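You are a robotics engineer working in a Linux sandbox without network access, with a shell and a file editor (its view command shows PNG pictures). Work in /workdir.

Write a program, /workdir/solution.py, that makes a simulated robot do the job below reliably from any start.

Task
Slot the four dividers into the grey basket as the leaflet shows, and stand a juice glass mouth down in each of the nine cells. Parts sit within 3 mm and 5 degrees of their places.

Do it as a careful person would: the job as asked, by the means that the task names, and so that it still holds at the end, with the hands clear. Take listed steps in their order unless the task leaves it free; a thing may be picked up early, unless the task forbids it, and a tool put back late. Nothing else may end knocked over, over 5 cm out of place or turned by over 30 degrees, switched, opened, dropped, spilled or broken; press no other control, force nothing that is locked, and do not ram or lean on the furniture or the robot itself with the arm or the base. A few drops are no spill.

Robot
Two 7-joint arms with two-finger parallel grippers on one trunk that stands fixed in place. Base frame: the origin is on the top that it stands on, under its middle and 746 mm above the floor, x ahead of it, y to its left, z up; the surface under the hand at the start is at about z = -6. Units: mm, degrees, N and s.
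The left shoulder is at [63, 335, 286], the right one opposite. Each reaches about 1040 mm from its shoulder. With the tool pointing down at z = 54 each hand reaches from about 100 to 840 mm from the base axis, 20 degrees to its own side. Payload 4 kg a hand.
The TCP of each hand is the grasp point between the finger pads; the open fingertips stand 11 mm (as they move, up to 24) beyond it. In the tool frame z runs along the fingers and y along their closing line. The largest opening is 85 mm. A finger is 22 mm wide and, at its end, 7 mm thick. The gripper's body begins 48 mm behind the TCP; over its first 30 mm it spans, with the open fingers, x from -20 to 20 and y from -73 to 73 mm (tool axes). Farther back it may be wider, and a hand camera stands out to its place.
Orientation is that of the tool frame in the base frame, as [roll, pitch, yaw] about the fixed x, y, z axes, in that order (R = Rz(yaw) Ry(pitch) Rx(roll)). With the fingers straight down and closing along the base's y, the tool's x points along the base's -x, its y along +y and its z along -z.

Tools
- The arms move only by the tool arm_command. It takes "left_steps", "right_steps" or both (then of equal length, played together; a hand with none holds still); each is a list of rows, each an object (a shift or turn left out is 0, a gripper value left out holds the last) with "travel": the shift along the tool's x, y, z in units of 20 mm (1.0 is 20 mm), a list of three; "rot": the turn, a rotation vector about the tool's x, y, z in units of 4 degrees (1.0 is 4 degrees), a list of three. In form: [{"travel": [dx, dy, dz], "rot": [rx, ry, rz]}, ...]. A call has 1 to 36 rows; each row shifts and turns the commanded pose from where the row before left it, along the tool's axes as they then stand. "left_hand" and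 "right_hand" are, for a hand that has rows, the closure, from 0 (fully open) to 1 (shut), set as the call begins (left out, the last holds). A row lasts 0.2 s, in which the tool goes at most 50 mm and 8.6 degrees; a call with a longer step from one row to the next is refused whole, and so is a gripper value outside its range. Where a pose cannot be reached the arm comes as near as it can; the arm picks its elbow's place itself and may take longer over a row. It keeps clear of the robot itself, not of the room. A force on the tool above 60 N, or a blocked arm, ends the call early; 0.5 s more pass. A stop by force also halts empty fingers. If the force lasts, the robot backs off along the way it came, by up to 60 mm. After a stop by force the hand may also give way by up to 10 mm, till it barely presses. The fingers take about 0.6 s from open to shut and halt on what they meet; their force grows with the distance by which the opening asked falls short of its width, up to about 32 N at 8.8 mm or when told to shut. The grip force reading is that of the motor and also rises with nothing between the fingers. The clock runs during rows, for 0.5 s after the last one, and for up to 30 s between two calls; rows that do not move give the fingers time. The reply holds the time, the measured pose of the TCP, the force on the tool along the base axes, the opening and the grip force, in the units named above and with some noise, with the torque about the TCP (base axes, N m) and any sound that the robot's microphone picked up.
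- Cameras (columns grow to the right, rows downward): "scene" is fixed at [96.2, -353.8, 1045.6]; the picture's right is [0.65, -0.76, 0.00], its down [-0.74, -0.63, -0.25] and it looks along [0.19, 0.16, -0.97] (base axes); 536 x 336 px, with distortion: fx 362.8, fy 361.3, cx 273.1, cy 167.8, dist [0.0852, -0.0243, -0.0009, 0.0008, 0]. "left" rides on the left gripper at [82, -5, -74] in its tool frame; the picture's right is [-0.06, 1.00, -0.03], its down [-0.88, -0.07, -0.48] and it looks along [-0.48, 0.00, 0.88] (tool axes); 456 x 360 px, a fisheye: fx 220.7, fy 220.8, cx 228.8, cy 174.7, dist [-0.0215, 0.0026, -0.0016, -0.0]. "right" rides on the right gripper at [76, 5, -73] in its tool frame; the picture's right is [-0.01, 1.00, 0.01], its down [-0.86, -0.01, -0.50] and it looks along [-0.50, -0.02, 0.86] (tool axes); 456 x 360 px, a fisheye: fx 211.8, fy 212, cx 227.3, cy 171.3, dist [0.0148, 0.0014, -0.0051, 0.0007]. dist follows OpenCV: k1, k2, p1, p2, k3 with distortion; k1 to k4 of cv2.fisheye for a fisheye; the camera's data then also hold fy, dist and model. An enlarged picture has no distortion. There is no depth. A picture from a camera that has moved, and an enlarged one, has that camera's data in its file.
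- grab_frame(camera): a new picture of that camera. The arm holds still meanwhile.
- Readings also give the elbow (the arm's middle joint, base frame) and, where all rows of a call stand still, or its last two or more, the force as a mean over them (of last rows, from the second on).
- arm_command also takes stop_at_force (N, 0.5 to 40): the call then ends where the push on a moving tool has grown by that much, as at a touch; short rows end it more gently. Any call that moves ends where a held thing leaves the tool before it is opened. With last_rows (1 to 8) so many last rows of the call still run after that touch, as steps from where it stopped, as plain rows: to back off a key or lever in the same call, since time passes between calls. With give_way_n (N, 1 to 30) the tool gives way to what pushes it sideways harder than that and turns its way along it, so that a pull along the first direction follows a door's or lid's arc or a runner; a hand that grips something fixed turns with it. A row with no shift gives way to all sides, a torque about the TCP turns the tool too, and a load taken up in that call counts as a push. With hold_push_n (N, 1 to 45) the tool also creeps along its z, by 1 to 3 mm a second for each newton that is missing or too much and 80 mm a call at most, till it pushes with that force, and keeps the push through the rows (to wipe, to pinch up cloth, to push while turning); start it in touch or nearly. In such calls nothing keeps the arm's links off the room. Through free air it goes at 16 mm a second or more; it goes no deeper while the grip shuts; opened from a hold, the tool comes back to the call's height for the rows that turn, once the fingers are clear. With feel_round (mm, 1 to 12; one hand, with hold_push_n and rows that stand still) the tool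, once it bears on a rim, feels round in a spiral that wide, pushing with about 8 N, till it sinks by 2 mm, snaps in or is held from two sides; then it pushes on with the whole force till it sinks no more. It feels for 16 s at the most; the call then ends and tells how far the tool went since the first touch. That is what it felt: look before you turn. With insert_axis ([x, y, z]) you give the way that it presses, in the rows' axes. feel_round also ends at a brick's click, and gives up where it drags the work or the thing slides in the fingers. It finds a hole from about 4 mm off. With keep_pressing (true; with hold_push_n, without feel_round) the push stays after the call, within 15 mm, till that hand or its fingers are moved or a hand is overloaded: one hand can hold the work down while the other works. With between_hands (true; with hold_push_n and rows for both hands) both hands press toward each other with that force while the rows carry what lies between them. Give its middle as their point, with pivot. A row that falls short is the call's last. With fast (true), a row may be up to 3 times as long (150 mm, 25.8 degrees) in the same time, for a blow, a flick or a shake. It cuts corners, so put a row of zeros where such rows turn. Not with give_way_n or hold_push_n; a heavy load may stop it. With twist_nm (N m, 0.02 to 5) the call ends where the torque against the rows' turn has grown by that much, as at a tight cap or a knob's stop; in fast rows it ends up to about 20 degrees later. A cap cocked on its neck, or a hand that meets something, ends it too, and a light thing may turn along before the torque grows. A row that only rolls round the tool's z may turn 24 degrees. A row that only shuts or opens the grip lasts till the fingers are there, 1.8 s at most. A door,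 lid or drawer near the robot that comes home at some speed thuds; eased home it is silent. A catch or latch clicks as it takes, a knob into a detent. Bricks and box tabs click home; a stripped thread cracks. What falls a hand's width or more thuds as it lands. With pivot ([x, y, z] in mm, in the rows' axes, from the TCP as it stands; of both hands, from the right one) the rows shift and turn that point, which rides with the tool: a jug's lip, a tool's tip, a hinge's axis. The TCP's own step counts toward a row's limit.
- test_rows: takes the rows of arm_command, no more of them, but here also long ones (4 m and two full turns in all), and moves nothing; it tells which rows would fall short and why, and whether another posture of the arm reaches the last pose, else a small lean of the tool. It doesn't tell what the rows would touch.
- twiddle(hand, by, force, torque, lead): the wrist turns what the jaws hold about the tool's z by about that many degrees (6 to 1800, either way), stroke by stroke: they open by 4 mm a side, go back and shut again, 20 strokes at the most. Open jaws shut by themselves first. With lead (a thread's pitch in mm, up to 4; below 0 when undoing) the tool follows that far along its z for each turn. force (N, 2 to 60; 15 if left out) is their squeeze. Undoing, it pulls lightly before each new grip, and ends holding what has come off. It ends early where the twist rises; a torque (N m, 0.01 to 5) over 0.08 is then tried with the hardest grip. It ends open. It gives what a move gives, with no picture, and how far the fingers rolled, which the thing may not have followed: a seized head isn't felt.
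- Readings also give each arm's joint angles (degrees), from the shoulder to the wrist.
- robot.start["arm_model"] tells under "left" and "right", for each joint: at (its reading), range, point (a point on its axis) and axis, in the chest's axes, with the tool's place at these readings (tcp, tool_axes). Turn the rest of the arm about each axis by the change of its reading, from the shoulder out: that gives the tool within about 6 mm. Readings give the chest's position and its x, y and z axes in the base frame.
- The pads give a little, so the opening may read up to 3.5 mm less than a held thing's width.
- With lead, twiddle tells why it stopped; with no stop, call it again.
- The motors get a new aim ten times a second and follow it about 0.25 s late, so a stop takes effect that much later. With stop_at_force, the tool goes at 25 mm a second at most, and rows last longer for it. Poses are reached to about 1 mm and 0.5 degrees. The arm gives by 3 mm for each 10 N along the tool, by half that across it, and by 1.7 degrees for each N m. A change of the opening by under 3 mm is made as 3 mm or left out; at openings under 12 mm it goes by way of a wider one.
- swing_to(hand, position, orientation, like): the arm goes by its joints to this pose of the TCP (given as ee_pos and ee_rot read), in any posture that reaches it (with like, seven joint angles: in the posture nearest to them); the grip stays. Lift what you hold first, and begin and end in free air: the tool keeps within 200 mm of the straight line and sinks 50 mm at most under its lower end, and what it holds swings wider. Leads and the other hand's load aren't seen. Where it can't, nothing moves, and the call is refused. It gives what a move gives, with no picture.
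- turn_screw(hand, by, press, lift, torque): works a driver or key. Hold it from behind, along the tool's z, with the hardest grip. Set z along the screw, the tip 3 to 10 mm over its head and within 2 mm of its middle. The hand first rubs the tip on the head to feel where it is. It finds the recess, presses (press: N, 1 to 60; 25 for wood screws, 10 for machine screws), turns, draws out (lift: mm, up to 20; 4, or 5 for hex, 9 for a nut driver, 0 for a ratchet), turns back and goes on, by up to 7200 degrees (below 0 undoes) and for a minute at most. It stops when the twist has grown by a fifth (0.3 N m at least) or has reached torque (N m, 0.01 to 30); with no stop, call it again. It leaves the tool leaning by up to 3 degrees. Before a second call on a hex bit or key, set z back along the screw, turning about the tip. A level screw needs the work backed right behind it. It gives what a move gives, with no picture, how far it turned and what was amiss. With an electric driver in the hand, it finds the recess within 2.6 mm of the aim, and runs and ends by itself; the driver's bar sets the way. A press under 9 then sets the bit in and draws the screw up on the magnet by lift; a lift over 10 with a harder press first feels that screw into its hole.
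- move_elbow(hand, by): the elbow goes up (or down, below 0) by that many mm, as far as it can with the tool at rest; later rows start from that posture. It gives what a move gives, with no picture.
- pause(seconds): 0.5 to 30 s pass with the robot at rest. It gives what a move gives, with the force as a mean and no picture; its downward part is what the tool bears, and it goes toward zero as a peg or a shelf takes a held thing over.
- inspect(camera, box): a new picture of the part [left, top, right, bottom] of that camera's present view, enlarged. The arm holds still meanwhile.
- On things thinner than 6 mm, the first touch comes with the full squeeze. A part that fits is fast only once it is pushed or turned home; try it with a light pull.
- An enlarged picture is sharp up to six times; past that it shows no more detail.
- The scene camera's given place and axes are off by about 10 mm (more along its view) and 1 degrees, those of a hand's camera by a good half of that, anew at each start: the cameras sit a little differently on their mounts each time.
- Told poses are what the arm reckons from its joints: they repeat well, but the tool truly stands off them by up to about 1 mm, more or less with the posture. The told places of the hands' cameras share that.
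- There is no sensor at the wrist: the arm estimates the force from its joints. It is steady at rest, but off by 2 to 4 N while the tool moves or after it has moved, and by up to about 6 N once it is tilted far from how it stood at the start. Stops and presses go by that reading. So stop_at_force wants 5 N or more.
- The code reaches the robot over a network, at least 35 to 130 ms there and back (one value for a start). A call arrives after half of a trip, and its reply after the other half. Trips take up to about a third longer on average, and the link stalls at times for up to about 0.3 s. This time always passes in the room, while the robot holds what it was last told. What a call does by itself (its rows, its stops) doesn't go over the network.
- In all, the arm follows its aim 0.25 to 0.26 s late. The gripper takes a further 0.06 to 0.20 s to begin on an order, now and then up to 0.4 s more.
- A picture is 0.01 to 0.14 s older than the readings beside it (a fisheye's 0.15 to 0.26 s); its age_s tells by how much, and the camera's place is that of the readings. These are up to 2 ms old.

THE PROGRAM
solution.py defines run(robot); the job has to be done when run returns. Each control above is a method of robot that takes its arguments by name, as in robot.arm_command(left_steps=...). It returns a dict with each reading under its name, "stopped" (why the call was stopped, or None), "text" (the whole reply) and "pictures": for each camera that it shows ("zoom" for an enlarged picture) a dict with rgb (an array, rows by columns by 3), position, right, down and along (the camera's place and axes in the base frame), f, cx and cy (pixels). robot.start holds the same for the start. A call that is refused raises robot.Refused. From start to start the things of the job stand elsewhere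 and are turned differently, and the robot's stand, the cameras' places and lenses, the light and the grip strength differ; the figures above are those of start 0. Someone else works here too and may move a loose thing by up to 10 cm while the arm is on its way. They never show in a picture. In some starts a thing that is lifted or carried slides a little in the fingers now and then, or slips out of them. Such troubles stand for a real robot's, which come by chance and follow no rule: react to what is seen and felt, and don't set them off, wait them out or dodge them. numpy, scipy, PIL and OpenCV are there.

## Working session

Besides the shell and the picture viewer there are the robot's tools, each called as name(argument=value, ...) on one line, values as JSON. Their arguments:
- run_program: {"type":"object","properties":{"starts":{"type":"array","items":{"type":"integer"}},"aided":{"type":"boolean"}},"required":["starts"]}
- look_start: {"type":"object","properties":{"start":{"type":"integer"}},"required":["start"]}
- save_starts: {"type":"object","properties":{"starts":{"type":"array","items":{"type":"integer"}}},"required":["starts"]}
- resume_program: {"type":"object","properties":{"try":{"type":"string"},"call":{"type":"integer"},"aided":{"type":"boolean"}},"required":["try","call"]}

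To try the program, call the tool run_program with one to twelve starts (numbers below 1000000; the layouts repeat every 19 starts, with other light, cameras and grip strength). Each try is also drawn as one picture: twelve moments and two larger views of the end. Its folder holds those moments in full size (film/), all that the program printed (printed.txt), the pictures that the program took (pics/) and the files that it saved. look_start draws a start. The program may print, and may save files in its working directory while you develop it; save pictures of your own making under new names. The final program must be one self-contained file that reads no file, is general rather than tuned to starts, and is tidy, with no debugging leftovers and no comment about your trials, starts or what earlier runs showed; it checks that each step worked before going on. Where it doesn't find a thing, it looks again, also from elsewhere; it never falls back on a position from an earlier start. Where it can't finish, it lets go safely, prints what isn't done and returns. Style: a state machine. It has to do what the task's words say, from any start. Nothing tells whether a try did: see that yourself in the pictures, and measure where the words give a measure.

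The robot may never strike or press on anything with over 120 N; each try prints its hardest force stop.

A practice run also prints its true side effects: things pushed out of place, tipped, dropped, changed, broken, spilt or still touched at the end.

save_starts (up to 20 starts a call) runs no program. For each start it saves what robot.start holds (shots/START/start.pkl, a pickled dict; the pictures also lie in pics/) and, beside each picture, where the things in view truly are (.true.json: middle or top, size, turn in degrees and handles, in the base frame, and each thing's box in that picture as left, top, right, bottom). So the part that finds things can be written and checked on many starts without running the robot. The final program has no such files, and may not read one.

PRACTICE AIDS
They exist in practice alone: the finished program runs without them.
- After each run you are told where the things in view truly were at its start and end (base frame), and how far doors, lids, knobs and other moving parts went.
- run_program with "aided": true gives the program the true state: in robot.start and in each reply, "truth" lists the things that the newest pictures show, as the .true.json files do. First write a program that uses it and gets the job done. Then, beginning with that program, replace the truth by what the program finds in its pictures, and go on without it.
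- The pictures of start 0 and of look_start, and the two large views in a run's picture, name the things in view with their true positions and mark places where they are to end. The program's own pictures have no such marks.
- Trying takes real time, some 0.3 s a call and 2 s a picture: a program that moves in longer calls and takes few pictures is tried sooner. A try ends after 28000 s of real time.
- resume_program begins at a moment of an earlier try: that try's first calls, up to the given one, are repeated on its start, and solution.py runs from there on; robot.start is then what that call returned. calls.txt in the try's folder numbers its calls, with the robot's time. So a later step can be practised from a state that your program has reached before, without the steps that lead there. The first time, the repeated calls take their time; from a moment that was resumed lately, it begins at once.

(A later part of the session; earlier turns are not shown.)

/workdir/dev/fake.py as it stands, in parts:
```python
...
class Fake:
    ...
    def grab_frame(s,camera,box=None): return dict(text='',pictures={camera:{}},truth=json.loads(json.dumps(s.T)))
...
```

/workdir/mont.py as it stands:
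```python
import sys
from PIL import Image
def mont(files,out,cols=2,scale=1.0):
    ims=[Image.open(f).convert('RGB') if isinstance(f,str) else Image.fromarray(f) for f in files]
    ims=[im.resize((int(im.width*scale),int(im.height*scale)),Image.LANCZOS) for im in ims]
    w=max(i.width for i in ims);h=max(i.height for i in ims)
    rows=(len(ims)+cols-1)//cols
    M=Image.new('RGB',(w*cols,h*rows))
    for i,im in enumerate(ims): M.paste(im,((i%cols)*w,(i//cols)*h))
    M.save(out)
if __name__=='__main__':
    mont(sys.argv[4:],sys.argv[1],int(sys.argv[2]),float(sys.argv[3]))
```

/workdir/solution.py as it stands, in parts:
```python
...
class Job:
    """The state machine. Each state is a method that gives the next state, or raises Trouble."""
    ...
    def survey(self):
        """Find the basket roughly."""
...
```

```bash
cd /workdir && sed -n 1055,1510p solution.py
```

```text
# ---------------------------------------------------------------- the job

CELL_PITCH = 63.5        # at the kit's nominal size
TRAY_FLOOR = 4           # above the bench
HOVER = 65               # how far over a thing's place the hand stands to look at it
JAMMED = 13              # a part that bears higher than this over its seat has not gone in
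GRAZING = 150            # the cost of a plan in which the hand may brush against something
MOST_TROUBLES = 16
IN_HAND_TRUST = np.array([0.4, 0, 1])   # in a picture of a held part: toward the camera, between the fingers, upward


class State(Enum):
    SURVEY = auto()
    CALIBRATE = auto()
    CHOOSE = auto()
    SEARCH = auto()
    APPROACH = auto()
    CONFIRM = auto()
    GRASP = auto()
    CARRY = auto()
    STAND = auto()
    ALIGN = auto()
    INSERT = auto()
    VERIFY = auto()
    INSPECT = auto()
    RECOVER = auto()
    RETIRE = auto()
    DONE = auto()


@dataclass(eq=False)
class Slot:
    """Where one part belongs, in the basket's frame."""
    name: str
    kind: Part
    pose: Pose
    tries: int = 0
    filled: bool = False


def leaflet(scale):
    """The slots in the leaflet's order: blue dividers from side to side, yellow ones across them, then the rows."""
    blue = Divider("long divider", scale, warmths=(-0.1, -0.4), notched_below=False)
    yellow = Divider("cross divider", scale, warmths=(0.33, 0.6), notched_below=True)
    glass, pitch = Glass(scale), CELL_PITCH * scale
    return [Slot("far long divider", blue, level([pitch / 2, 0, 0], 90)),
            Slot("near long divider", blue, level([-pitch / 2, 0, 0], 90)),
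            Slot("right cross divider", yellow, level([0, -pitch / 2, 0])),
            Slot("left cross divider", yellow, level([0, pitch / 2, 0])),
            *(Slot(f"{row} {column} glass", glass, level([i * pitch, j * pitch, glass.height - blue.height]))
              for i, row in ((1, "far"), (0, "middle"), (-1, "near"))
              for j, column in ((-1, "right"), (0, "centre"), (1, "left")))]


class Job:
    """The state machine. Each state is a method that gives the next state, or raises Trouble."""

    def __init__(self, robot):
        self.robot, self.room = robot, Room()
        self.arms = left, right = Arm(robot, "left", self.room), Arm(robot, "right", self.room)
        left.other, right.other = right, left
        self.cameras = {arm: Camera(arm) for arm in self.arms}
        self.troubles = 0
        self.basket = None
        self.slots = []
        self.loose = []          # the parts that were seen outside their slots
        self.unsearched = []     # places to look for more, the likeliest first
        self.glass_spots = []    # places where glasses were seen standing
        self.bearings = itertools.cycle((135, 45, 120, 60, 150, 30))
        self.inspection_due = False
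        self.arm = left          # the arm at work, ...
        self.slot = None         # ... the slot that it is filling, ...
        self.part = None         # ... the part for that, where it stood, turned to face the hand's camera, ...
        self.hold = None         # ... the tool's pose in that part's frame, ...
        self.seat = None         # ... and that frame's place in the basket's

    def run(self):
        state = State.SURVEY
        while state is not State.DONE:
            try:
                state = getattr(self, state.name.lower())()
            except (Trouble, self.robot.Refused) as trouble:
                print(f"{state.name.lower()}: {trouble}")
                self.troubles += 1
                if state is State.RETIRE:
                    break
                state = State.RECOVER if self.troubles < MOST_TROUBLES else State.RETIRE
        missing = [slot.name for slot in self.slots if not slot.filled] if self.slots else ["all parts"]
        print("Not done: " + ", ".join(missing) if missing else "Done: all dividers and glasses are in their places.")

    # What the states share.

    @property
    def bench(self):
        """The height of the bench top."""
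        return self.basket.pose.p[2] - self.basket.kind.height

    @property
    def carry_height(self):
        return self.bench + 160 + 0.7 * self.slot.kind.height

    @property
    def hover(self):
        """A leaning hand stands higher over a divider, to see the far end past its own palm."""
        lean = np.degrees(np.arcsin(self.hold.R[2, 0]))
        return HOVER + (2.2 * max(lean - 15, 0) if isinstance(self.slot.kind, Divider) else 0)

    def in_basket(self, place, margin=0):
        return self.basket.gap(place * [1, 1, 0]) < margin

    def overlook(self, place, height, details):
        """Shots of a place on the bench from two sides above it."""
        shots, camera = [], self.cameras[self.arm]
        aside = 65 * heading(self.basket.pose.yaw + next(self.bearings))
        for side in (aside, -aside):
            self.arm.rise()
            camera.move_over([*place[:2], self.bench + height] + side, range(-30, 300, 15), (20, 30, 10))
            shots.append(camera.look(*details))
        return shots

    def study(self, *details):
        """Enlarged views from the working hand's camera."""
        return self.cameras[self.arm].look(*details)[1:]

    def crowding(self, tools, things):
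        """Per tool pose, a cost for how near the open hand comes to the things."""
        shape = hand_shape(self.slot.kind.opening)
        centres = np.array([tool @ shape[:, :3] for tool in tools])
        gaps = np.min([np.full(len(tools), 10.0), *((thing.gap(centres) - shape[:, 3]).min(1) for thing in things)], 0)
        return 3 * (10 - gaps) + GRAZING * (gaps < 2)

    def supply(self):
        """The loose parts that suit the present slot."""
        return [thing for thing in self.loose if thing.kind.name == self.slot.kind.name]

    def neighbours(self):
        """The parts in the basket that stand as high as the one for the present slot."""
        return [Thing(slot.kind, self.basket.pose @ slot.pose) for slot in self.slots
                if slot.filled and slot.kind.name == self.slot.kind.name]

    def seats(self):
        """The ways round in which the part may sit in its slot."""
        return [self.slot.pose @ level([0, 0, 0], yaw) for yaw in self.slot.kind.turns]

    def stations(self, kind):
        """Where to take a part: to the slot. A fallen glass is stood on its tray, or else laid there more handily."""
        if not isinstance(kind, FallenGlass):
            return [self.slot]
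        standing = level(np.median(self.glass_spots, 0))
        lying = kind.lying(standing.p + (kind.half - kind.height) * UP, -75 * np.sign(standing.p[1]))
        lying = lying.nudged([kind.half - kind.top, 0, 0, 0, np.degrees(kind.taper), 0])
        return [replace(self.slot, pose=self.basket.pose.inverse() @ standing),
                replace(self.slot, pose=self.basket.pose.inverse() @ lying, kind=kind)]

    def plans(self, arm, part):
        """Ways for an arm to take a part to the slot, as (cost, arm, the part's frame, hold, posture over it)."""
        frames = [part.pose @ level([0, 0, 0], yaw) for yaw in part.kind.turns]
        around = [self.basket, *self.neighbours(), *self.loose]
        trespass = length((part.pose.p - arm.other.kinematics.shoulder)[:2]) < 300
        for awkwardness, hold in part.kind.holds:
            grasps = [frame @ hold for frame in frames]
            releases = [self.basket.pose @ seat @ hold for seat in self.seats()]
            costs, postures = arm.options(grasps, self.carry_height)
            end_costs, ends = arm.options(releases, self.carry_height)
            end_costs += self.crowding(releases, self.neighbours())[:, None]
            costs += (end_costs.ravel() + arm.effort(postures[:, :, None], ends.reshape(-1, 7))).min(2)
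            costs += 0.3 * arm.effort(postures, arm.joints) + self.crowding(grasps, around)[:, None]
            costs += awkwardness + 20 * (arm is not self.arm) + 60 * trespass
            costs, postures = costs.reshape(-1, len(SWIVELS)), postures.reshape(-1, len(SWIVELS), 7)
            for k, (row, choices) in enumerate(zip(costs, postures)):
                if np.isfinite(row.min()):
                    yield row.min(), arm, frames[k // 2], hold, choices[row.argmin()]

    def holding(self):
        return len(self.arm.load) > 0 and self.arm.width > 1.5

    def check_hold(self):
        if not self.slot.kind.widths[0] < self.arm.width < self.slot.kind.widths[1]:
            raise Trouble(f"the fingers do not hold the {self.slot.kind.name}")

    def let_go(self):
        """Open just wide enough to come clear of the part, draw back, and open fully."""
        self.arm.grip(max(self.slot.kind.opening - 2, self.arm.width))
        self.arm.load, self.part = NO_LOAD, None
        self.arm.glide(self.arm.aim.raised(np.clip(self.carry_height - self.arm.aim.p[2], 0, self.hover)), step=15)
        self.arm.grip(WIDE_OPEN)

    def set_down(self, release):
        """Sink toward a pose till the held part bears, and let go."""
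        self.arm.glide(release.raised(-12), step=4, touch=8)
        self.let_go()

    def put_back(self):
        """Set the held part down where it was taken from."""
        grasp = self.part.pose @ self.hold
        if length((self.arm.aim.p - grasp.p)[:2]) > 5 or self.arm.aim.angle_to(grasp) > 3:
            self.arm.rise(step=10)
            self.arm.reach([grasp], self.carry_height)
        self.set_down(grasp)

    def track_basket(self, views):
        """The basket as the views show it; it counts as shifted only where that fits clearly better."""
        kind, pose = self.basket.kind, self.basket.pose
        return max((match(kind, pose, views, span) for span in ((2, 2, 1.5, 0, 0, 0.4), (7, 7, 1.5, 0, 0, 3))),
                   key=lambda seen: seen.fit - 0.03 * length(seen.pose.p - pose.p))

    def see_basket(self, views):
        basket = self.track_basket(views)
        if basket.fit < 0.35:
            raise Trouble("the basket is not where it was")
        self.basket = basket

    def judge(self, slot, views):
        """The part in a slot, seated or perched, or None. If it is seen, note whether it sits well."""
        kind, place = slot.kind, self.basket.pose @ slot.pose
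        seated = match(kind, place, views, kind.seated_span)
        perched = match(kind, place.raised(22), views, (8, 5, 26, 0, 14, 0))
        seen = perched if perched.fit > seated.fit + 0.17 else seated
        if seen.fit < 0.45:
            return None
        miss = length((place.inverse() @ seen.pose.p) / kind.leeway)
        slot.filled = place.angle_to(seen.pose) < 2 and miss < min(0.9 + 0.1 * slot.tries, 1.3)
        return seen

    # The states.

    def survey(self):
        """Find the basket roughly."""
        views = []
        for arm in sorted(self.arms, key=lambda arm: arm.outward * arm.pose.p[1]):
            place = [235, arm.outward * (110 + 70 * (self.troubles % 4)), 300]
            arm.reach([pointing_down(place, 180 + arm.outward * twist) for twist in (0, 15, 45)], extra=[0, 0, 30])
            views += self.cameras[arm].look()
        kind = Basket(1.0)
        self.basket = Thing(kind, spot_basket(views, kind, kind.height / 2).raised(kind.height / 2))
        self.room.middle = self.basket.pose.p
        return State.CALIBRATE

    def calibrate(self):
        """Measure the basket, and how the cameras sit on the hands, from many sides."""
        shots, guess = [], self.basket.pose
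        for arm in self.arms:
            for twist, lean, height in ((0, 0, 230), (0, 35, 300), (90, 35, 230), (90, 5, 180), (180, 15, 210)):
                place = guess.p + height * UP + (35 - 2.2 * lean) * heading(180 + arm.outward * twist)
                try:
                    self.cameras[arm].move_over(place, (twist, twist + 15, twist - 15), (lean,))
                except Trouble:
                    continue
                shots.append(self.cameras[arm].look(corners(guess, 125 if shots else 140)))
                if len(shots) == 1:
                    guess = spot_basket(shots[0][:1], self.basket.kind, guess.p[2])
            if sum(views[0].camera.arm is arm for views in shots) < 3:
                raise Trouble(f"the {arm.side} camera gets too few views of the basket")
        self.arm = self.arms[-1]
        self.basket = calibrate(shots, guess)
        if self.basket.fit < 0.6 or abs(self.basket.kind.scale - 1) > 0.15:
            raise Trouble("the views of the basket disagree")
        self.slots = leaflet(self.basket.kind.scale)
        trays = spot_trays([views[0] for views in shots], self.bench)
        self.unsearched = 2 * sorted(trays, key=lambda place: -place[1] * self.arm.outward)
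        self.unsearched += [np.array([x, self.basket.pose.p[1] + y, self.bench])
                            for y in (300, -300, 150, -150, 420, -420) for x in (400, 220)]
        return State.CHOOSE

    def choose(self):
        """Take up the first slot that is still empty."""
        if self.inspection_due:
            return State.INSPECT
        self.slot = next((slot for slot in self.slots if not slot.filled), None)
        if self.slot is None or self.troubles > MOST_TROUBLES:
            return State.RETIRE
        if self.supply():
            return State.APPROACH
        return State.SEARCH if self.unsearched else State.RETIRE

    def search(self):
        """Look for loose parts at the next likely place; for a fallen glass only when none is left standing."""
        place = self.unsearched.pop(0)
        self.arm = self.arms[0] if place[1] > 0 else self.arms[1]
        quarters = [corners(level([place[0] + x, place[1] + y, self.bench + 45]), 98)
                    for x in (-92, 92) for y in (-92, 92)]
        shots = self.overlook(place, 320, quarters)
        views = [view for shot in shots for view in shot[1:]]
        found = []
        for kind in dict.fromkeys(slot.kind for slot in self.slots if not slot.filled):
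            finder = find_glasses if isinstance(kind, Glass) else find_dividers
            found += finder(views, kind, self.bench + TRAY_FLOOR + kind.height)
        found = [thing for thing in found if not self.in_basket(thing.pose.p)]
        self.loose = found + [old for old in self.loose if all(length(old.pose.p - new.pose.p) > 25 for new in found)]
        self.glass_spots += [thing.pose.p for thing in found if isinstance(thing.kind, Glass)]
        if isinstance(self.slot.kind, Glass) and self.glass_spots and not self.supply():
            kind = FallenGlass(self.basket.kind.scale)
            fallen = find_fallen_glasses(shots, kind, [*place[:2], self.bench + TRAY_FLOOR + kind.half])
            self.loose += [thing for thing in fallen if not self.in_basket(thing.pose.p)][:1]
        return State.CHOOSE

    def approach(self):
        """Take the better arm over a loose part, in a posture from which it can also reach the slot."""
        part = max(self.supply(), key=lambda thing: (self.in_basket(thing.pose.p), thing.fit > 0.3, thing.pose.p[0]))
        self.loose = [thing for thing in self.loose if thing is not part]
        self.arm.rise()
        for self.slot in self.stations(part.kind):
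            plans = list(self.plans(self.arm, part))
            if all(plan[0] > 45 for plan in plans):
                plans += self.plans(self.arm.other, part)
            if any(plan[0] < GRAZING for plan in plans):
                break
        self.unsearched.insert(0, part.pose.p)
        for _, self.arm, frame, self.hold, posture in sorted(plans, key=lambda plan: plan[0])[:8]:
            grasp = frame @ self.hold
            if self.arm.travel(posture, grasp.raised(self.carry_height - grasp.p[2])) and self.arm.can_glide(grasp):
                self.part = replace(part, pose=frame)
                del self.unsearched[0]
                return State.CONFIRM
        raise Trouble(f"no arm finds a way to the {part.kind.name}")

    def confirm(self):
        """See from close by that the part is still there, and exactly where."""
        kind, frame = self.part.kind, self.part.pose
        self.arm.glide((frame @ self.hold).raised(self.hover), opening=WIDE_OPEN)
        seen = match(kind, frame, self.study(*kind.details(frame)), kind.loose_span)
        if seen.fit < 0.5:
            raise Trouble(f"the {kind.name} is not where it was")
        self.part = seen
        return State.GRASP

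    def grasp(self):
        """Narrow the fingers just above the part, see that they are over it, and close them round it."""
        kind, grasp = self.part.kind, self.part.pose @ self.hold
        self.arm.glide(grasp.raised(33), opening=kind.opening)
        if match(kind, self.part.pose, self.cameras[self.arm].look(), (2, 2, 0, 0, 0, 0)).fit < 0.4:
            raise Trouble(f"the {kind.name} is not under the fingers")
        if self.arm.glide(grasp, step=5, touch=10):
            raise Trouble(f"the fingers met something beside the {kind.name}")
        shortfall = (self.arm.pose.p - grasp.p) @ self.part.pose.R
        self.hold = self.hold.shifted(shortfall * [1, 0, 1])
        self.arm.grip(0)
        self.check_hold()
        self.arm.load = np.column_stack([self.hold.inverse() @ kind.balls[:, :3], kind.balls[:, 3]])
        return State.CARRY

    def carry(self):
        """Lift the part clear, and take it over its slot. A glass that slides down lets the fingers close further."""
        grasp, gripped = self.arm.aim, self.arm.width
        for height, step in ((25, 8), (self.carry_height - grasp.p[2], 25)):
            self.arm.glide(grasp.raised(height), step=step)
            self.check_hold()
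            if self.arm.width < gripped - 1.5:
                raise Trouble(f"the {self.slot.kind.name} slides in the fingers")
        seats = self.seats()
        releases = [self.basket.pose @ seat @ self.hold for seat in seats]
        self.seat = seats[self.arm.reach(releases, self.carry_height, self.crowding(releases, self.neighbours()))]
        self.check_hold()
        return State.STAND if isinstance(self.part.kind, FallenGlass) else State.ALIGN

    def stand(self):
        """Set a glass that had fallen over down on its tray."""
        spot = self.basket.pose @ self.seat
        self.set_down(spot @ self.hold)
        self.loose.append(Thing(self.slot.kind, spot))
        self.troubles += 1
        return State.CHOOSE

    def align(self):
        """See the basket, and how the part sits in the fingers, from right above the slot."""
        kind = self.slot.kind
        self.arm.glide((self.basket.pose @ self.seat @ self.hold).raised(self.basket.kind.height + 25))
        held = self.arm.pose @ self.hold.inverse()
        views = self.study(*self.basket.kind.details(self.basket.pose), kind.details(held)[0])
        self.see_basket(views)
        self.check_hold()
        seen = match(kind, held.raised(-7), views, (1.5, 2, 12, 0, 0, 0))
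        if seen.fit > 0.5:
            self.hold = self.hold.shifted(-(held.inverse() @ seen.pose.p) * IN_HAND_TRUST)
        return State.INSERT

    def insert(self):
        """Lower the part till it bears. A divider has little play, and is jiggled past the rim and the notches."""
        release = self.basket.pose @ self.seat @ self.hold
        self.slot.tries += 1
        self.arm.glide(release.raised(self.basket.kind.height + 20))
        for snag in self.slot.kind.snags:
            jiggle = [release.shifted(swing * heading(release.yaw) + (snag + height) * UP)
                      for height, swing in zip(np.arange(6, -7, -0.75), itertools.cycle((2.2, -2.2)))]
            self.arm.glide(release.raised(snag + 7), *jiggle, release.raised(snag - 7), step=2.3, touch=15)
        self.arm.glide(release.raised(-22), step=2.5, touch=8)
        self.check_hold()
        if self.arm.pose.p[2] - release.p[2] > JAMMED:
            raise Trouble(f"the {self.slot.name} does not go in")
        self.let_go()
        return State.VERIFY

    def verify(self):
        """See that the part sits in its slot. In doubt, and after the last of a kind, an inspection follows."""
        slot, self.inspection_due = self.slot, True
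        place = self.basket.pose @ self.seat
        views = self.study(*self.basket.kind.details(self.basket.pose), *slot.kind.details(place))
        self.see_basket(views)
        self.judge(slot, views[1:])
        self.inspection_due = not slot.filled or all(other.filled for other in self.slots if other.kind is slot.kind)
        return State.CHOOSE

    def inspect(self):
        """Look over the basket and the latest kind of parts in it. A part seen off its place counts as loose."""
        contents = corners(self.basket.pose.raised(30), self.basket.kind.half + 8, 30)
        shots = self.overlook(self.basket.pose.p, 295, [contents])
        whole, views = [shot[0] for shot in shots], [shot[-1] for shot in shots]
        if self.track_basket(views).fit < 0.55:
            found = relocate(self.basket.kind, self.basket.pose, whole, 0)
            if found.fit > 0.6 and length(found.pose.p - self.basket.pose.p) > 7:
                self.basket = found
                raise Trouble("the basket has been moved")
        self.see_basket(views)
        for view in views:
            view.told = self.basket.pose @ self.track_basket([view]).pose.inverse() @ view.told
        self.loose = [thing for thing in self.loose if not self.in_basket(thing.pose.p)]
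        for slot in self.slots:
            if slot.kind is self.slot.kind and slot.tries:
                seen = self.judge(slot, views)
                if seen and not slot.filled:
                    self.loose.append(seen)
        self.inspection_due = False
        return State.CHOOSE

    def recover(self):
        """Empty the hand, and see anew how things stand where it went wrong."""
        if not self.slots:
            return State.SURVEY
        if self.part is None:
            return State.CHOOSE
        self.inspection_due |= self.in_basket(self.arm.pose.p, 40)
        if self.holding():
            self.put_back()
        else:
            self.let_go()
        self.unsearched.insert(0, self.arm.pose.p)
        return State.SEARCH

    def retire(self):
        """Set down what the hand still holds, and take both arms aside."""
        if self.holding():
            try:
                self.put_back()
            except Trouble:
                self.set_down(self.arm.aim.raised(self.bench - self.arm.aim.p[2]))
        if self.part is not None:
            self.let_go()
        for arm in (self.arm, self.arm.other):
            arm.park()
        return State.DONE


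def run(robot):
    Job(robot).run()
```

run_program(starts=[69,70,71,72,73,74,75,76,77,78,79,80], aided=false)

```text
start 69: the program ran to its end; ended at 1025 s after 598 calls; force stops 0; side effects: none; picture: runs/026_start69/film.png
truly, at the start (base frame, mm): glass basket middle [352.0, -19.0, 21.0], turned -83.0 degrees; long divider middle [301.0, 257.0, 22.0], turned 117.0 degrees; long divider middle [474.0, 347.0, 22.0], turned 117.0 degrees; cross divider middle [358.0, 287.0, 22.0], turned 117.0 degrees; cross divider middle [416.0, 317.0, 22.0], turned 117.0 degrees; juice glass middle [502.0, -195.0, 37.0], turned -49.0 degrees; juice glass middle [507.0, -288.0, 37.0], turned 59.0 degrees; juice glass middle [524.0, -365.0, 37.0], turned -175.0 degrees; juice glass middle [396.0, -236.0, 37.0], turned -115.0 degrees; juice glass middle [430.0, -298.0, 37.0], turned 177.0 degrees; juice glass middle [442.0, -383.0, 37.0], turned 102.0 degrees; juice glass middle [309.0, -236.0, 37.0], turned -138.0 degrees; juice glass middle [321.0, -299.0, 37.0], turned 68.0 degrees; juice glass middle [345.0, -381.0, 37.0], turned -1.0 degrees; divider tray middle [387.0, 302.0, 5.0], turned -63.0 degrees; draining tray middle [410.0, -304.0, 2.0], turned -85.0 degrees
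truly, at the end (base frame, mm): 
carry: stopped in row 4 (right hand): the held thing left the tool; the commanded pose is now the measured one
Done: all dividers and glasses are in their places.

start 70: the program ran to its end; ended at 1031 s after 604 calls; force stops 0; side effects: none; picture: runs/026_start70/film.png
truly, at the start (base frame, mm): glass basket middle [356.0, -49.0, 27.0], turned -104.0 degrees; long divider middle [257.0, -332.0, 28.0], turned 78.0 degrees; long divider middle [317.0, -335.0, 28.0], turned 106.0 degrees; cross divider middle [377.0, -372.0, 28.0], turned 76.0 degrees; cross divider middle [454.0, -395.0, 28.0], turned 68.0 degrees; juice glass middle [484.0, 378.0, 44.0], turned 29.0 degrees; juice glass middle [483.0, 289.0, 44.0], turned -87.0 degrees; juice glass middle [477.0, 185.0, 44.0], turned -106.0 degrees; juice glass middle [353.0, 380.0, 44.0], turned 6.0 degrees; juice glass middle [386.0, 292.0, 44.0], turned 15.0 degrees; juice glass middle [376.0, 173.0, 44.0], turned -19.0 degrees; juice glass middle [282.0, 384.0, 44.0], turned 6.0 degrees; juice glass middle [261.0, 290.0, 44.0], turned 109.0 degrees; juice glass middle [307.0, 173.0, 44.0], turned -111.0 degrees; draining tray middle [378.0, 282.0, 6.0], turned -88.0 degrees; glass basket leaflet middle [688.0, -72.0, 124.0], turned -102.0 degrees
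truly, at the end (base frame, mm): 
Done: all dividers and glasses are in their places.

start 71: the program ran to its end; ended at 980 s after 557 calls; force stops 0; side effects: none; picture: runs/026_start71/film.png
truly, at the start (base frame, mm): glass basket middle [340.0, 4.0, 25.0], turned -95.0 degrees; long divider middle [257.0, -274.0, 26.0], turned 85.0 degrees; long divider middle [331.0, -281.0, 26.0], turned -95.0 degrees; cross divider middle [398.0, -306.0, 26.0], turned -121.0 degrees; cross divider middle [479.0, -295.0, 26.0], turned 85.0 degrees; juice glass middle [534.0, 356.0, 43.0], turned -86.0 degrees; juice glass middle [510.0, 266.0, 43.0], turned 145.0 degrees; juice glass middle [478.0, 192.0, 43.0], turned 2.0 degrees; juice glass middle [421.0, 383.0, 43.0], turned 31.0 degrees; juice glass middle [412.0, 301.0, 43.0], turned 11.0 degrees; juice glass middle [395.0, 221.0, 43.0], turned -24.0 degrees; juice glass middle [362.0, 424.0, 43.0], turned -46.0 degrees; juice glass middle [342.0, 324.0, 43.0], turned 32.0 degrees; juice glass middle [303.0, 255.0, 43.0], turned -18.0 degrees; draining tray middle [412.0, 301.0, 3.0], turned -110.0 degrees; divider tray middle [368.0, -284.0, 7.0], turned -95.0 degrees
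truly, at the end (base frame, mm): 
Done: all dividers and glasses are in their places.

start 72: the program ran to its end; ended at 1143 s after 624 calls; force stops 0; side effects: none; picture: runs/026_start72/film.png
truly, at the start (base frame, mm): glass basket middle [337.0, 40.0, 27.0], turned -90.0 degrees; long divider middle [503.0, 339.0, 28.0], turned -87.0 degrees; long divider middle [354.0, 330.0, 28.0], turned 93.0 degrees; cross divider middle [429.0, 335.0, 28.0], turned 93.0 degrees; cross divider middle [279.0, 326.0, 28.0], turned -87.0 degrees; juice glass middle [442.0, -208.0, 45.0], turned 148.0 degrees; juice glass middle [468.0, -310.0, 45.0], turned -18.0 degrees; juice glass middle [427.0, -377.0, 45.0], turned -138.0 degrees; juice glass middle [370.0, -184.0, 45.0], turned -159.0 degrees; juice glass middle [332.0, -278.0, 45.0], turned -13.0 degrees; juice glass middle [336.0, -373.0, 45.0], turned -73.0 degrees; juice glass middle [298.0, -182.0, 45.0], turned 84.0 degrees; juice glass middle [224.0, -259.0, 45.0], turned 25.0 degrees; juice glass middle [214.0, -354.0, 45.0], turned 133.0 degrees; draining tray middle [347.0, -283.0, 4.0], turned -104.0 degrees; divider tray middle [391.0, 333.0, 9.0], turned -87.0 degrees
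truly, at the end (base frame, mm): 
Done: all dividers and glasses are in their places.

start 73: the program ran to its end; ended at 982 s after 579 calls; force stops 0; side effects: none; picture: runs/026_start73/film.png
truly, at the start (base frame, mm): glass basket middle [346.0, -44.0, 22.0], turned -85.0 degrees; long divider middle [455.0, -331.0, 23.0], turned -90.0 degrees; long divider middle [387.0, -330.0, 23.0], turned -90.0 degrees; cross divider middle [348.0, -325.0, 23.0], turned 83.0 degrees; cross divider middle [251.0, -330.0, 23.0], turned -90.0 degrees; juice glass middle [248.0, 170.0, 38.0], turned 53.0 degrees; juice glass middle [259.0, 265.0, 38.0], turned 97.0 degrees; juice glass middle [237.0, 343.0, 38.0], turned 157.0 degrees; juice glass middle [330.0, 161.0, 38.0], turned 97.0 degrees; juice glass middle [348.0, 240.0, 38.0], turned 83.0 degrees; juice glass middle [348.0, 311.0, 38.0], turned -165.0 degrees; juice glass middle [425.0, 178.0, 38.0], turned 171.0 degrees; juice glass middle [427.0, 267.0, 38.0], turned 155.0 degrees; juice glass middle [434.0, 343.0, 38.0], turned 23.0 degrees; draining tray middle [336.0, 255.0, 1.0], turned 85.0 degrees; glass basket leaflet middle [667.0, -29.0, 130.0], turned -84.0 degrees
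truly, at the end (base frame, mm): glass basket middle [346.0, -44.0, 22.0], turned -85.0 degrees; long divider middle [377.0, -41.0, 25.0], turned -85.0 degrees; long divider middle [315.0, -47.0, 25.0], turned -85.0 degrees; cross divider middle [349.0, -75.0, 25.0], turned -175.0 degrees; cross divider middle [343.0, -13.0, 25.0], turned -175.0 degrees; juice glass middle [284.0, -49.0, 40.0], turned 13.0 degrees; juice glass middle [289.0, -110.0, 40.0], turned 12.0 degrees; juice glass middle [279.0, 12.0, 40.0], turned 72.0 degrees; juice glass middle [340.0, 18.0, 40.0], turned 103.0 degrees; juice glass middle [351.0, -105.0, 40.0], turned 21.0 degrees; juice glass middle [345.0, -43.0, 40.0], turned 89.0 degrees; juice glass middle [402.0, 23.0, 40.0], turned -161.0 degrees; juice glass middle [407.0, -38.0, 40.0], turned 115.0 degrees; juice glass middle [413.0, -100.0, 40.0], turned -40.0 degrees; draining tray middle [336.0, 255.0, 1.0], turned 85.0 degrees; divider tray middle [353.0, -330.0, 5.0], turned 90.0 degrees
Done: all dividers and glasses are in their places.

start 74: the program ran to its end; ended at 1321 s after 755 calls; force stops 0; side effects: none; picture: runs/026_start74/film.png
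truly, at the start (base frame, mm): glass basket middle [334.0, -71.0, 24.0], turned -100.0 degrees; long divider middle [406.0, -380.0, 25.0], turned 61.0 degrees; long divider middle [334.0, -387.0, 25.0], turned 92.0 degrees; cross divider middle [250.0, -370.0, 25.0], turned 101.0 degrees; cross divider middle [161.0, -372.0, 25.0], turned -99.0 degrees; juice glass middle [428.0, 273.0, 42.0], turned 2.0 degrees; juice glass middle [412.0, 209.0, 42.0], turned 89.0 degrees; juice glass middle [423.0, 114.0, 42.0], turned 153.0 degrees; juice glass middle [336.0, 300.0, 42.0], turned -160.0 degrees; juice glass middle [340.0, 198.0, 42.0], turned -116.0 degrees; juice glass middle [327.0, 129.0, 42.0], turned -43.0 degrees; juice glass middle [233.0, 316.0, 42.0], turned 30.0 degrees; juice glass middle [232.0, 219.0, 42.0], turned 87.0 degrees; juice glass middle [248.0, 102.0, 42.0], turned -56.0 degrees; draining tray middle [329.0, 203.0, 2.0], turned -93.0 degrees; glass basket leaflet middle [615.0, -51.0, 122.0], turned -98.0 degrees
truly, at the end (base frame, mm): 
insert: the left cross divider does not go in
grasp: the juice glass is not under the fingers
Done: all dividers and glasses are in their places.

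start 75: the program ran to its end; ended at 1089 s after 623 calls; force stops 0; side effects: none; picture: runs/026_start75/film.png
truly, at the start (base frame, mm): glass basket middle [348.0, -63.0, 29.0], turned -91.0 degrees; long divider middle [431.0, 224.0, 30.0], turned -96.0 degrees; long divider middle [356.0, 232.0, 30.0], turned 84.0 degrees; cross divider middle [281.0, 239.0, 30.0], turned -96.0 degrees; cross divider middle [507.0, 217.0, 30.0], turned 84.0 degrees; juice glass middle [439.0, -236.0, 47.0], turned 162.0 degrees; juice glass middle [457.0, -332.0, 47.0], turned -69.0 degrees; juice glass middle [458.0, -434.0, 47.0], turned 173.0 degrees; juice glass middle [326.0, -252.0, 47.0], turned -42.0 degrees; juice glass middle [331.0, -338.0, 47.0], turned 163.0 degrees; juice glass middle [338.0, -431.0, 47.0], turned -162.0 degrees; juice glass middle [231.0, -277.0, 47.0], turned -113.0 degrees; juice glass middle [251.0, -365.0, 47.0], turned 115.0 degrees; juice glass middle [253.0, -438.0, 47.0], turned 2.0 degrees; draining tray middle [350.0, -343.0, 6.0], turned -83.0 degrees; glass basket leaflet middle [687.0, -41.0, 127.0], turned -98.0 degrees
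truly, at the end (base frame, mm): 
survey: stopped (right hand): the arm was blocked; the commanded pose is now the measured one
survey: stopped (right hand): the arm was blocked; the commanded pose is now the measured one
carry: the juice glass slides in the fingers
grasp: the juice glass is not under the fingers
Done: all dividers and glasses are in their places.

start 76: the program ran to its end; ended at 903 s after 518 calls; force stops 0; side effects: none; picture: runs/026_start76/film.png
truly, at the start (base frame, mm): glass basket middle [272.0, -268.0, 20.0], turned -99.0 degrees; long divider middle [219.0, -513.0, 21.0], turned 101.0 degrees; long divider middle [287.0, -518.0, 21.0], turned 103.0 degrees; cross divider middle [355.0, -523.0, 21.0], turned 85.0 degrees; cross divider middle [423.0, -529.0, 21.0], turned 86.0 degrees; juice glass middle [477.0, 162.0, 37.0], turned -80.0 degrees; juice glass middle [449.0, 71.0, 37.0], turned -132.0 degrees; juice glass middle [474.0, 8.0, 37.0], turned 46.0 degrees; juice glass middle [403.0, 152.0, 37.0], turned 144.0 degrees; juice glass middle [382.0, 74.0, 37.0], turned 167.0 degrees; juice glass middle [399.0, -4.0, 37.0], turned -142.0 degrees; juice glass middle [322.0, 140.0, 37.0], turned -59.0 degrees; juice glass middle [292.0, 77.0, 37.0], turned -32.0 degrees; juice glass middle [312.0, 0.0, 37.0], turned -147.0 degrees; draining tray middle [388.0, 68.0, 0.0], turned -89.0 degrees; glass basket leaflet middle [632.0, -321.0, 122.0], turned -104.0 degrees
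truly, at the end (base frame, mm): 
Done: all dividers and glasses are in their places.

start 77: the program ran to its end; ended at 1016 s after 590 calls; force stops 0; side effects: none; picture: runs/026_start77/film.png
truly, at the start (base frame, mm): glass basket middle [374.0, 24.0, 24.0], turned -84.0 degrees; long divider middle [228.0, 317.0, 25.0], turned 81.0 degrees; long divider middle [316.0, 317.0, 25.0], turned 103.0 degrees; cross divider middle [369.0, 326.0, 25.0], turned 99.0 degrees; cross divider middle [438.0, 338.0, 25.0], turned 99.0 degrees; juice glass middle [472.0, -190.0, 41.0], turned -81.0 degrees; juice glass middle [507.0, -265.0, 41.0], turned 40.0 degrees; juice glass middle [505.0, -346.0, 41.0], turned -7.0 degrees; juice glass middle [397.0, -176.0, 41.0], turned 68.0 degrees; juice glass middle [395.0, -240.0, 41.0], turned -119.0 degrees; juice glass middle [383.0, -351.0, 41.0], turned 6.0 degrees; juice glass middle [327.0, -170.0, 41.0], turned 97.0 degrees; juice glass middle [325.0, -261.0, 41.0], turned -120.0 degrees; juice glass middle [313.0, -346.0, 41.0], turned 163.0 degrees; glass basket leaflet middle [629.0, 100.0, 125.0], turned -83.0 degrees; draining tray middle [399.0, -257.0, 3.0], turned -94.0 degrees
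truly, at the end (base frame, mm): 
Done: all dividers and glasses are in their places.

start 78: the program ran to its end; ended at 883 s after 521 calls; force stops 0; side effects: none; picture: runs/026_start78/film.png
truly, at the start (base frame, mm): glass basket middle [282.0, -260.0, 17.0], turned -101.0 degrees; long divider middle [386.0, -542.0, 18.0], turned -99.0 degrees; long divider middle [299.0, -533.0, 18.0], turned -94.0 degrees; cross divider middle [234.0, -518.0, 18.0], turned -97.0 degrees; cross divider middle [160.0, -507.0, 18.0], turned -97.0 degrees; juice glass middle [289.0, 11.0, 35.0], turned 102.0 degrees; juice glass middle [305.0, 80.0, 35.0], turned -136.0 degrees; juice glass middle [304.0, 185.0, 35.0], turned -49.0 degrees; juice glass middle [378.0, -5.0, 35.0], turned -43.0 degrees; juice glass middle [387.0, 93.0, 35.0], turned -34.0 degrees; juice glass middle [401.0, 162.0, 35.0], turned 153.0 degrees; juice glass middle [455.0, -2.0, 35.0], turned 19.0 degrees; juice glass middle [446.0, 59.0, 35.0], turned -162.0 degrees; juice glass middle [469.0, 133.0, 35.0], turned 32.0 degrees; draining tray middle [380.0, 80.0, -3.0], turned 81.0 degrees; divider tray middle [283.0, -525.0, 1.0], turned 81.0 degrees
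truly, at the end (base frame, mm): 
Done: all dividers and glasses are in their places.

start 79: the program ran to its end; ended at 965 s after 566 calls; force stops 0; side effects: none; picture: runs/026_start79/film.png
truly, at the start (base frame, mm): glass basket middle [354.0, -45.0, 18.0], turned -94.0 degrees; long divider middle [276.0, 223.0, 19.0], turned 88.0 degrees; long divider middle [357.0, 206.0, 19.0], turned 92.0 degrees; cross divider middle [408.0, 219.0, 19.0], turned 88.0 degrees; cross divider middle [474.0, 217.0, 19.0], turned 88.0 degrees; juice glass middle [453.0, -284.0, 35.0], turned -109.0 degrees; juice glass middle [479.0, -372.0, 35.0], turned -131.0 degrees; juice glass middle [490.0, -454.0, 35.0], turned -42.0 degrees; juice glass middle [388.0, -269.0, 35.0], turned -71.0 degrees; juice glass middle [396.0, -353.0, 35.0], turned 91.0 degrees; juice glass middle [425.0, -429.0, 35.0], turned 80.0 degrees; juice glass middle [275.0, -274.0, 35.0], turned -4.0 degrees; juice glass middle [294.0, -352.0, 35.0], turned 44.0 degrees; juice glass middle [298.0, -476.0, 35.0], turned 134.0 degrees; draining tray middle [395.0, -364.0, -1.0], turned -83.0 degrees; divider tray middle [375.0, 220.0, 2.0], turned -92.0 degrees
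truly, at the end (base frame, mm): 
Done: all dividers and glasses are in their places.

start 80: the program ran to its end; ended at 1140 s after 619 calls; force stops 0; side effects: none; picture: runs/026_start80/film.png
truly, at the start (base frame, mm): glass basket middle [315.0, -12.0, 20.0], turned -93.0 degrees; long divider middle [479.0, 280.0, 21.0], turned -88.0 degrees; long divider middle [395.0, 275.0, 21.0], turned -85.0 degrees; cross divider middle [337.0, 274.0, 21.0], turned -88.0 degrees; cross divider middle [265.0, 271.0, 21.0], turned -88.0 degrees; juice glass middle [472.0, -218.0, 38.0], turned -63.0 degrees; juice glass middle [516.0, -271.0, 38.0], turned 106.0 degrees; juice glass middle [513.0, -348.0, 38.0], turned 20.0 degrees; juice glass middle [365.0, -229.0, 38.0], turned 169.0 degrees; juice glass middle [383.0, -315.0, 38.0], turned -11.0 degrees; juice glass middle [398.0, -404.0, 38.0], turned -63.0 degrees; juice glass middle [292.0, -245.0, 38.0], turned -170.0 degrees; juice glass middle [276.0, -322.0, 38.0], turned 165.0 degrees; juice glass middle [333.0, -397.0, 38.0], turned 176.0 degrees; glass basket leaflet middle [667.0, -24.0, 123.0], turned -88.0 degrees; draining tray middle [393.0, -300.0, -1.0], turned -81.0 degrees
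truly, at the end (base frame, mm): 
carry: the fingers do not hold the juice glass
grasp: the juice glass is not under the fingers
Done: all dividers and glasses are in their places.
```

```bash
cd /workdir && head -30 runs/026_start75/calls.txt | cut -c1-420; ls runs/026_start75 runs/026_start75/film; ls runs/026_start75/pics | head -20; ls runs/026_start75/pics | tail; cat dev/chk.py dev/off.py
```

```text
1 3.4 s swing_to
2 6.7 s swing_to
3 12.3 s swing_to
4 15.6 s swing_to
5 19.1 s swing_to
6 24.8 s swing_to
7 29.9 s swing_to
8 30.6 s arm_command
9 30.7 s grab_frame
10 32.6 s swing_to
11 38.3 s swing_to
12 39.1 s arm_command
13 39.1 s grab_frame
14 43.1 s swing_to
15 44.9 s swing_to
16 49.9 s swing_to
17 52.5 s swing_to
18 54.8 s swing_to
19 56.9 s swing_to
20 59.1 s swing_to
21 59.9 s arm_command
22 60.0 s grab_frame
23 60.2 s inspect
24 63.4 s swing_to
25 64.1 s arm_command
26 64.2 s grab_frame
27 64.5 s inspect
28 69.2 s swing_to
29 74.0 s swing_to
30 74.8 s arm_command
runs/026_start75:
calls.txt
film
film.png
pics
printed.txt
solution.py

runs/026_start75/film:
00_0s.png
01_25s.png
02_64s.png
03_93s.png
04_121s.png
05_186s.png
06_317s.png
07_466s.png
08_575s.png
09_736s.png
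10_1026s.png
11_1089s.png
000_left.json
000_left.png
000_right.json
000_right.png
000_scene.json
000_scene.png
015_left.json
015_left.png
020_right.json
020_right.png
032_left.json
032_left.png
033_zoom.json
033_zoom.png
036_left.json
036_left.png
038_zoom.json
038_zoom.png
043_left.json
043_left.png
661_zoom.json
661_zoom.png
664_right.json
664_right.png
665_zoom.json
665_zoom.png
668_right.json
668_right.png
669_zoom.json
669_zoom.png
# last known truth against the slots; '*': measured in the last inspection's pictures instead
from off import *
for r in runs(*sys.argv[1:]):
    T=max([l['truth'] for l in r.L[::-1] if l['truth']][:3],key=len,default=[])
    b=[t for t in T if t['name']=='glass basket'];s=r.scale;out=[];worst=0
    if b:
        b=b[0];B=level([*b['centre'][:2],b['foot_top_z'][1]],r.M[-1]['basket'].yaw)
        D=[t for t in T if 'divider' in t['name'] and 'tray' not in t['name'] and length(np.array(t['centre'])-b['centre'])<40]
        if len(D)==4: B=level([*np.mean([t['centre'] for t in D+[b,b]],0)[:2],B.p[2]],B.yaw)
    for sl in r.slots:
        C=[t for t in T if t['name']==sl.kind.name];e=99;mark=''
        if b and C:
            P=B@sl.pose;t=min(C,key=lambda t:length(np.array(t['centre'][:2])-P.p[:2]));e=length(np.array([*t['centre'][:2],t['foot_top_z'][0]-b['foot_top_z'][0]-6*s])-[*P.p[:2],0]);mark='' if t['tilt'] in(0,180) else '/t%d'%t['tilt']
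        if e>30 and not r.L[-1]['truth']:
            M=[m for m in r.M if m['who']=='judge' and m['kind']==sl.kind.name and length(m['pose'].p-(m['basket']@sl.pose).p)<1]
            if M and M[-1]['fit']>.45: e=length((M[-1]['got'].p-M[-1]['pose'].p)[:2]);mark='*'
        out.append('%.1f'%e+mark);worst=max(worst,e)
    print(r.name,'OK  ' if worst<3 else 'FAIL',*out)
import os;os.environ['OMP_NUM_THREADS']=os.environ['OPENBLAS_NUM_THREADS']='1'
import sys,pickle,glob,time;sys.path+=['.','dev']
from mont import mont
exec(compile(''.join(open(f).read() for f in sorted(glob.glob('parts/[1-5]*.py'))),'solution.py','exec'))
cv2.setNumThreads(1)
np.set_printoptions(suppress=True,precision=1,linewidth=200)
class Rb: pass
class Run:
    def __init__(s,d):
        s.d=d;D=s.D=pickle.load(open(d+'/log.pkl','rb'));s.L=D['log'];r=Rb();r.start=D['start'];s.J=Job(r)
        s.A={a.side:a for a in s.J.arms};s.C={a.side:c for a,c in s.J.cameras.items()}
        s.name=d.split('/')[-1].replace('_start','_')
        if 'seats' in D:
            for k,c in s.C.items(): c.seat=D['seats'][k];c.casts=dict(D['casts'][k])
            s.scale=D['scale'];s.M=D['match'];s.rescale(s.scale)
            for m in s.M:
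                for k in('pose','got','basket'): m[k]=Pose(*m[k])
    def rescale(s,sc): s.scale=sc;s.slots=leaflet(sc);s.K={x.kind.name:x.kind for x in s.slots};s.K['basket']=Basket(sc)
    def ix(s,tag,side=None): return [i for i,l in enumerate(s.L) if l['tag']==tag and side in(None,l['side']) and not l['zoom']]
    def view(s,i):
        l=s.L[i]
        for a in s.A.values(): a.read({**l['read'],'text':''})
        v=View(s.C[l['side']],l['pic']);v.rgb=l['pic']['rgb'];v.ix=i
        while s.L[i]['zoom']: i-=1
        v.truth=s.L[i]['truth'] or [];return v
    def shot(s,i):
        V=[s.view(i)]
        while i+len(V)<len(s.L) and s.L[i+len(V)]['zoom']: V.append(s.view(i+len(V)))
        return V
    def ms(s,tag,kind): return [m for m in s.M if m['tag']==tag and kind in m['kind']]
    def views(s,m): return [s.view(i) for i in m['views']]
def true(v,name): return [level([*t['centre'][:2],t['foot_top_z'][1]],t['yaw']) for t in v.truth if t['name']==name and t['tilt'] in(0,1,179,180)]
def nearest(v,name,p): return min(true(v,name),key=lambda b:length(b.p-p),default=None)
def runs(*ps): return (Run(d) for p in ps for d in sorted(glob.glob('runs/'+p)) if os.path.exists(d+'/log.pkl'))
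def draw(v,things,z=1,mask=True):
    im=v.rgb.copy()
    if mask: im[v.open^ndimage.binary_erosion(v.open)]=(0,160,0)
    im=cv2.resize(im,None,fx=z,fy=z,interpolation=cv2.INTER_CUBIC)
    for t in things:
        for p in Trace(t.kind,t.pose,v).pixels: cv2.circle(im,tuple(np.rint(((p+.5)*z-.5)*8).astype(int)),8,(255,0,0),-1,cv2.LINE_AA,3)
    return im
```

View /workdir/runs/026_start75/film.png

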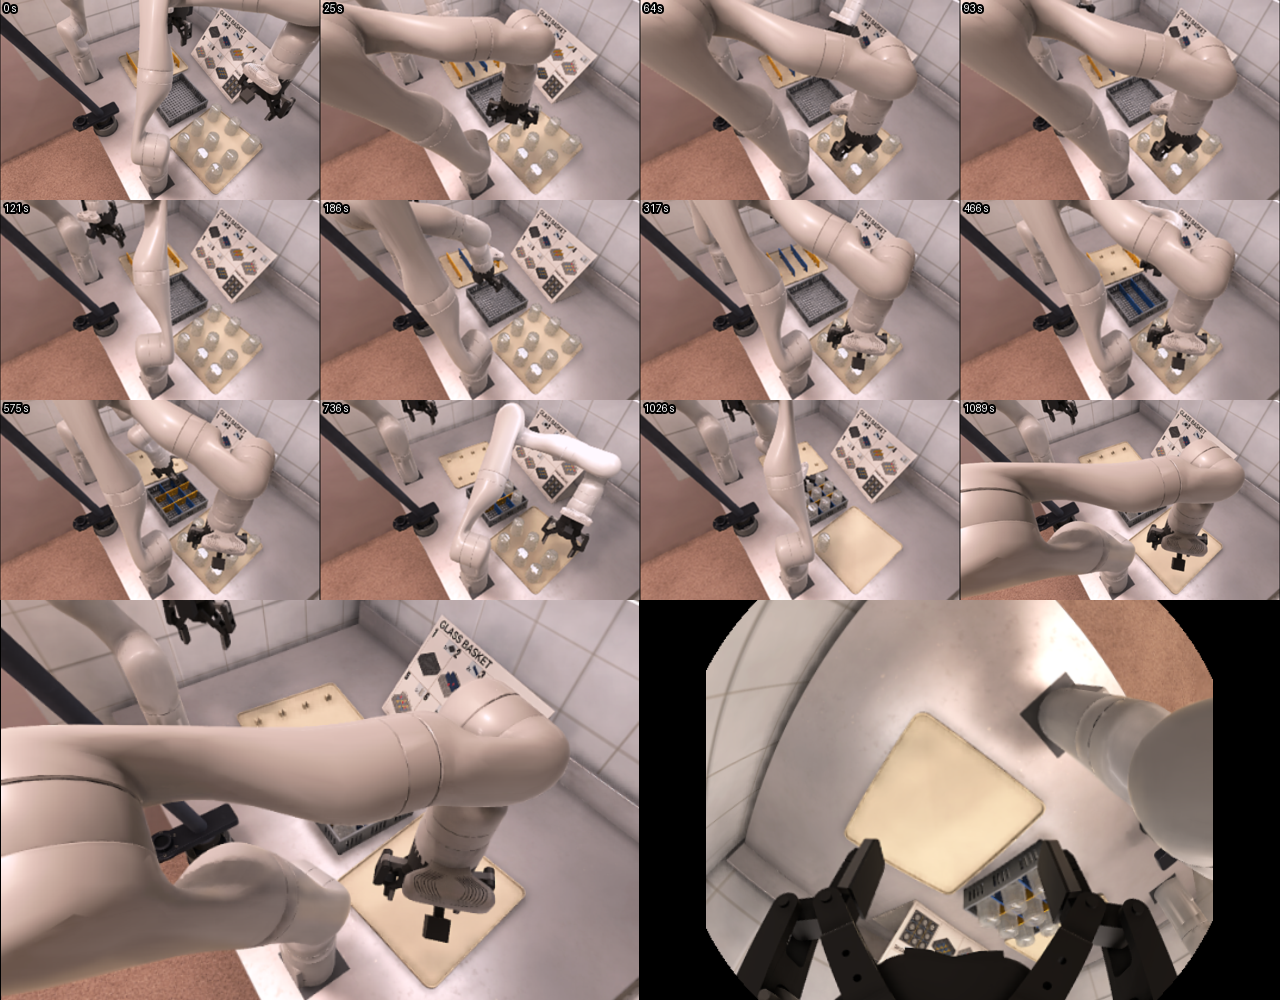

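```bash
cd /workdir && cp solution.py /tmp/solution_026.py && rm -rf /tmp/parts_026 && cp -r parts /tmp/parts_026 && cat > dev/blk.py <<'EOF'


class Spy:
    def __init__(s, r): s.r = r; s.start = r.start; s.Refused = r.Refused
    def __getattr__(s, n):
        f = getattr(s.r, n)
        def g(**k):
            try:
                o = f(**k)
            except s.r.Refused as e:
                print(n, 'REFUSED', {a: np.round(b, 1).tolist() if isinstance(b, list) and n == 'swing_to' else b for a, b in k.items()}, str(e)[:200]); raise
            if n == 'swing_to':
                h = k['hand']
                print(n, {a: np.round(b, 1).tolist() if isinstance(b, list) else b for a, b in k.items()}, '->', o['time'], o[h + '_ee_pos'], o[h + '_ee_rot'], o[h + '_joint angles'], 'elbow', o[h + '_elbow'], 'F', o[h + '_ft_force'], o['stopped'])
                if o['stopped']:
                    print(o['text']); s.r.grab_frame(camera='scene'); s.r.grab_frame(camera=h)
            return o
        return g


def run(robot):
    for h in ('left', 'right'):
        print(h, robot.start[h + '_ee_pos'], robot.start[h + '_ee_rot'], robot.start[h + '_joint angles'], robot.start[h + '_elbow'])
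    j = Job(Spy(robot))
    for _ in range(4):
        try:
            j.survey(); break
        except Trouble as t:
            print(t); j.troubles += 1
EOF
cat parts/[1-5]*.py dev/blk.py > solution.py; grep -l "blocked" runs/*/printed.txt
```

```text
runs/026_start75/printed.txt
```

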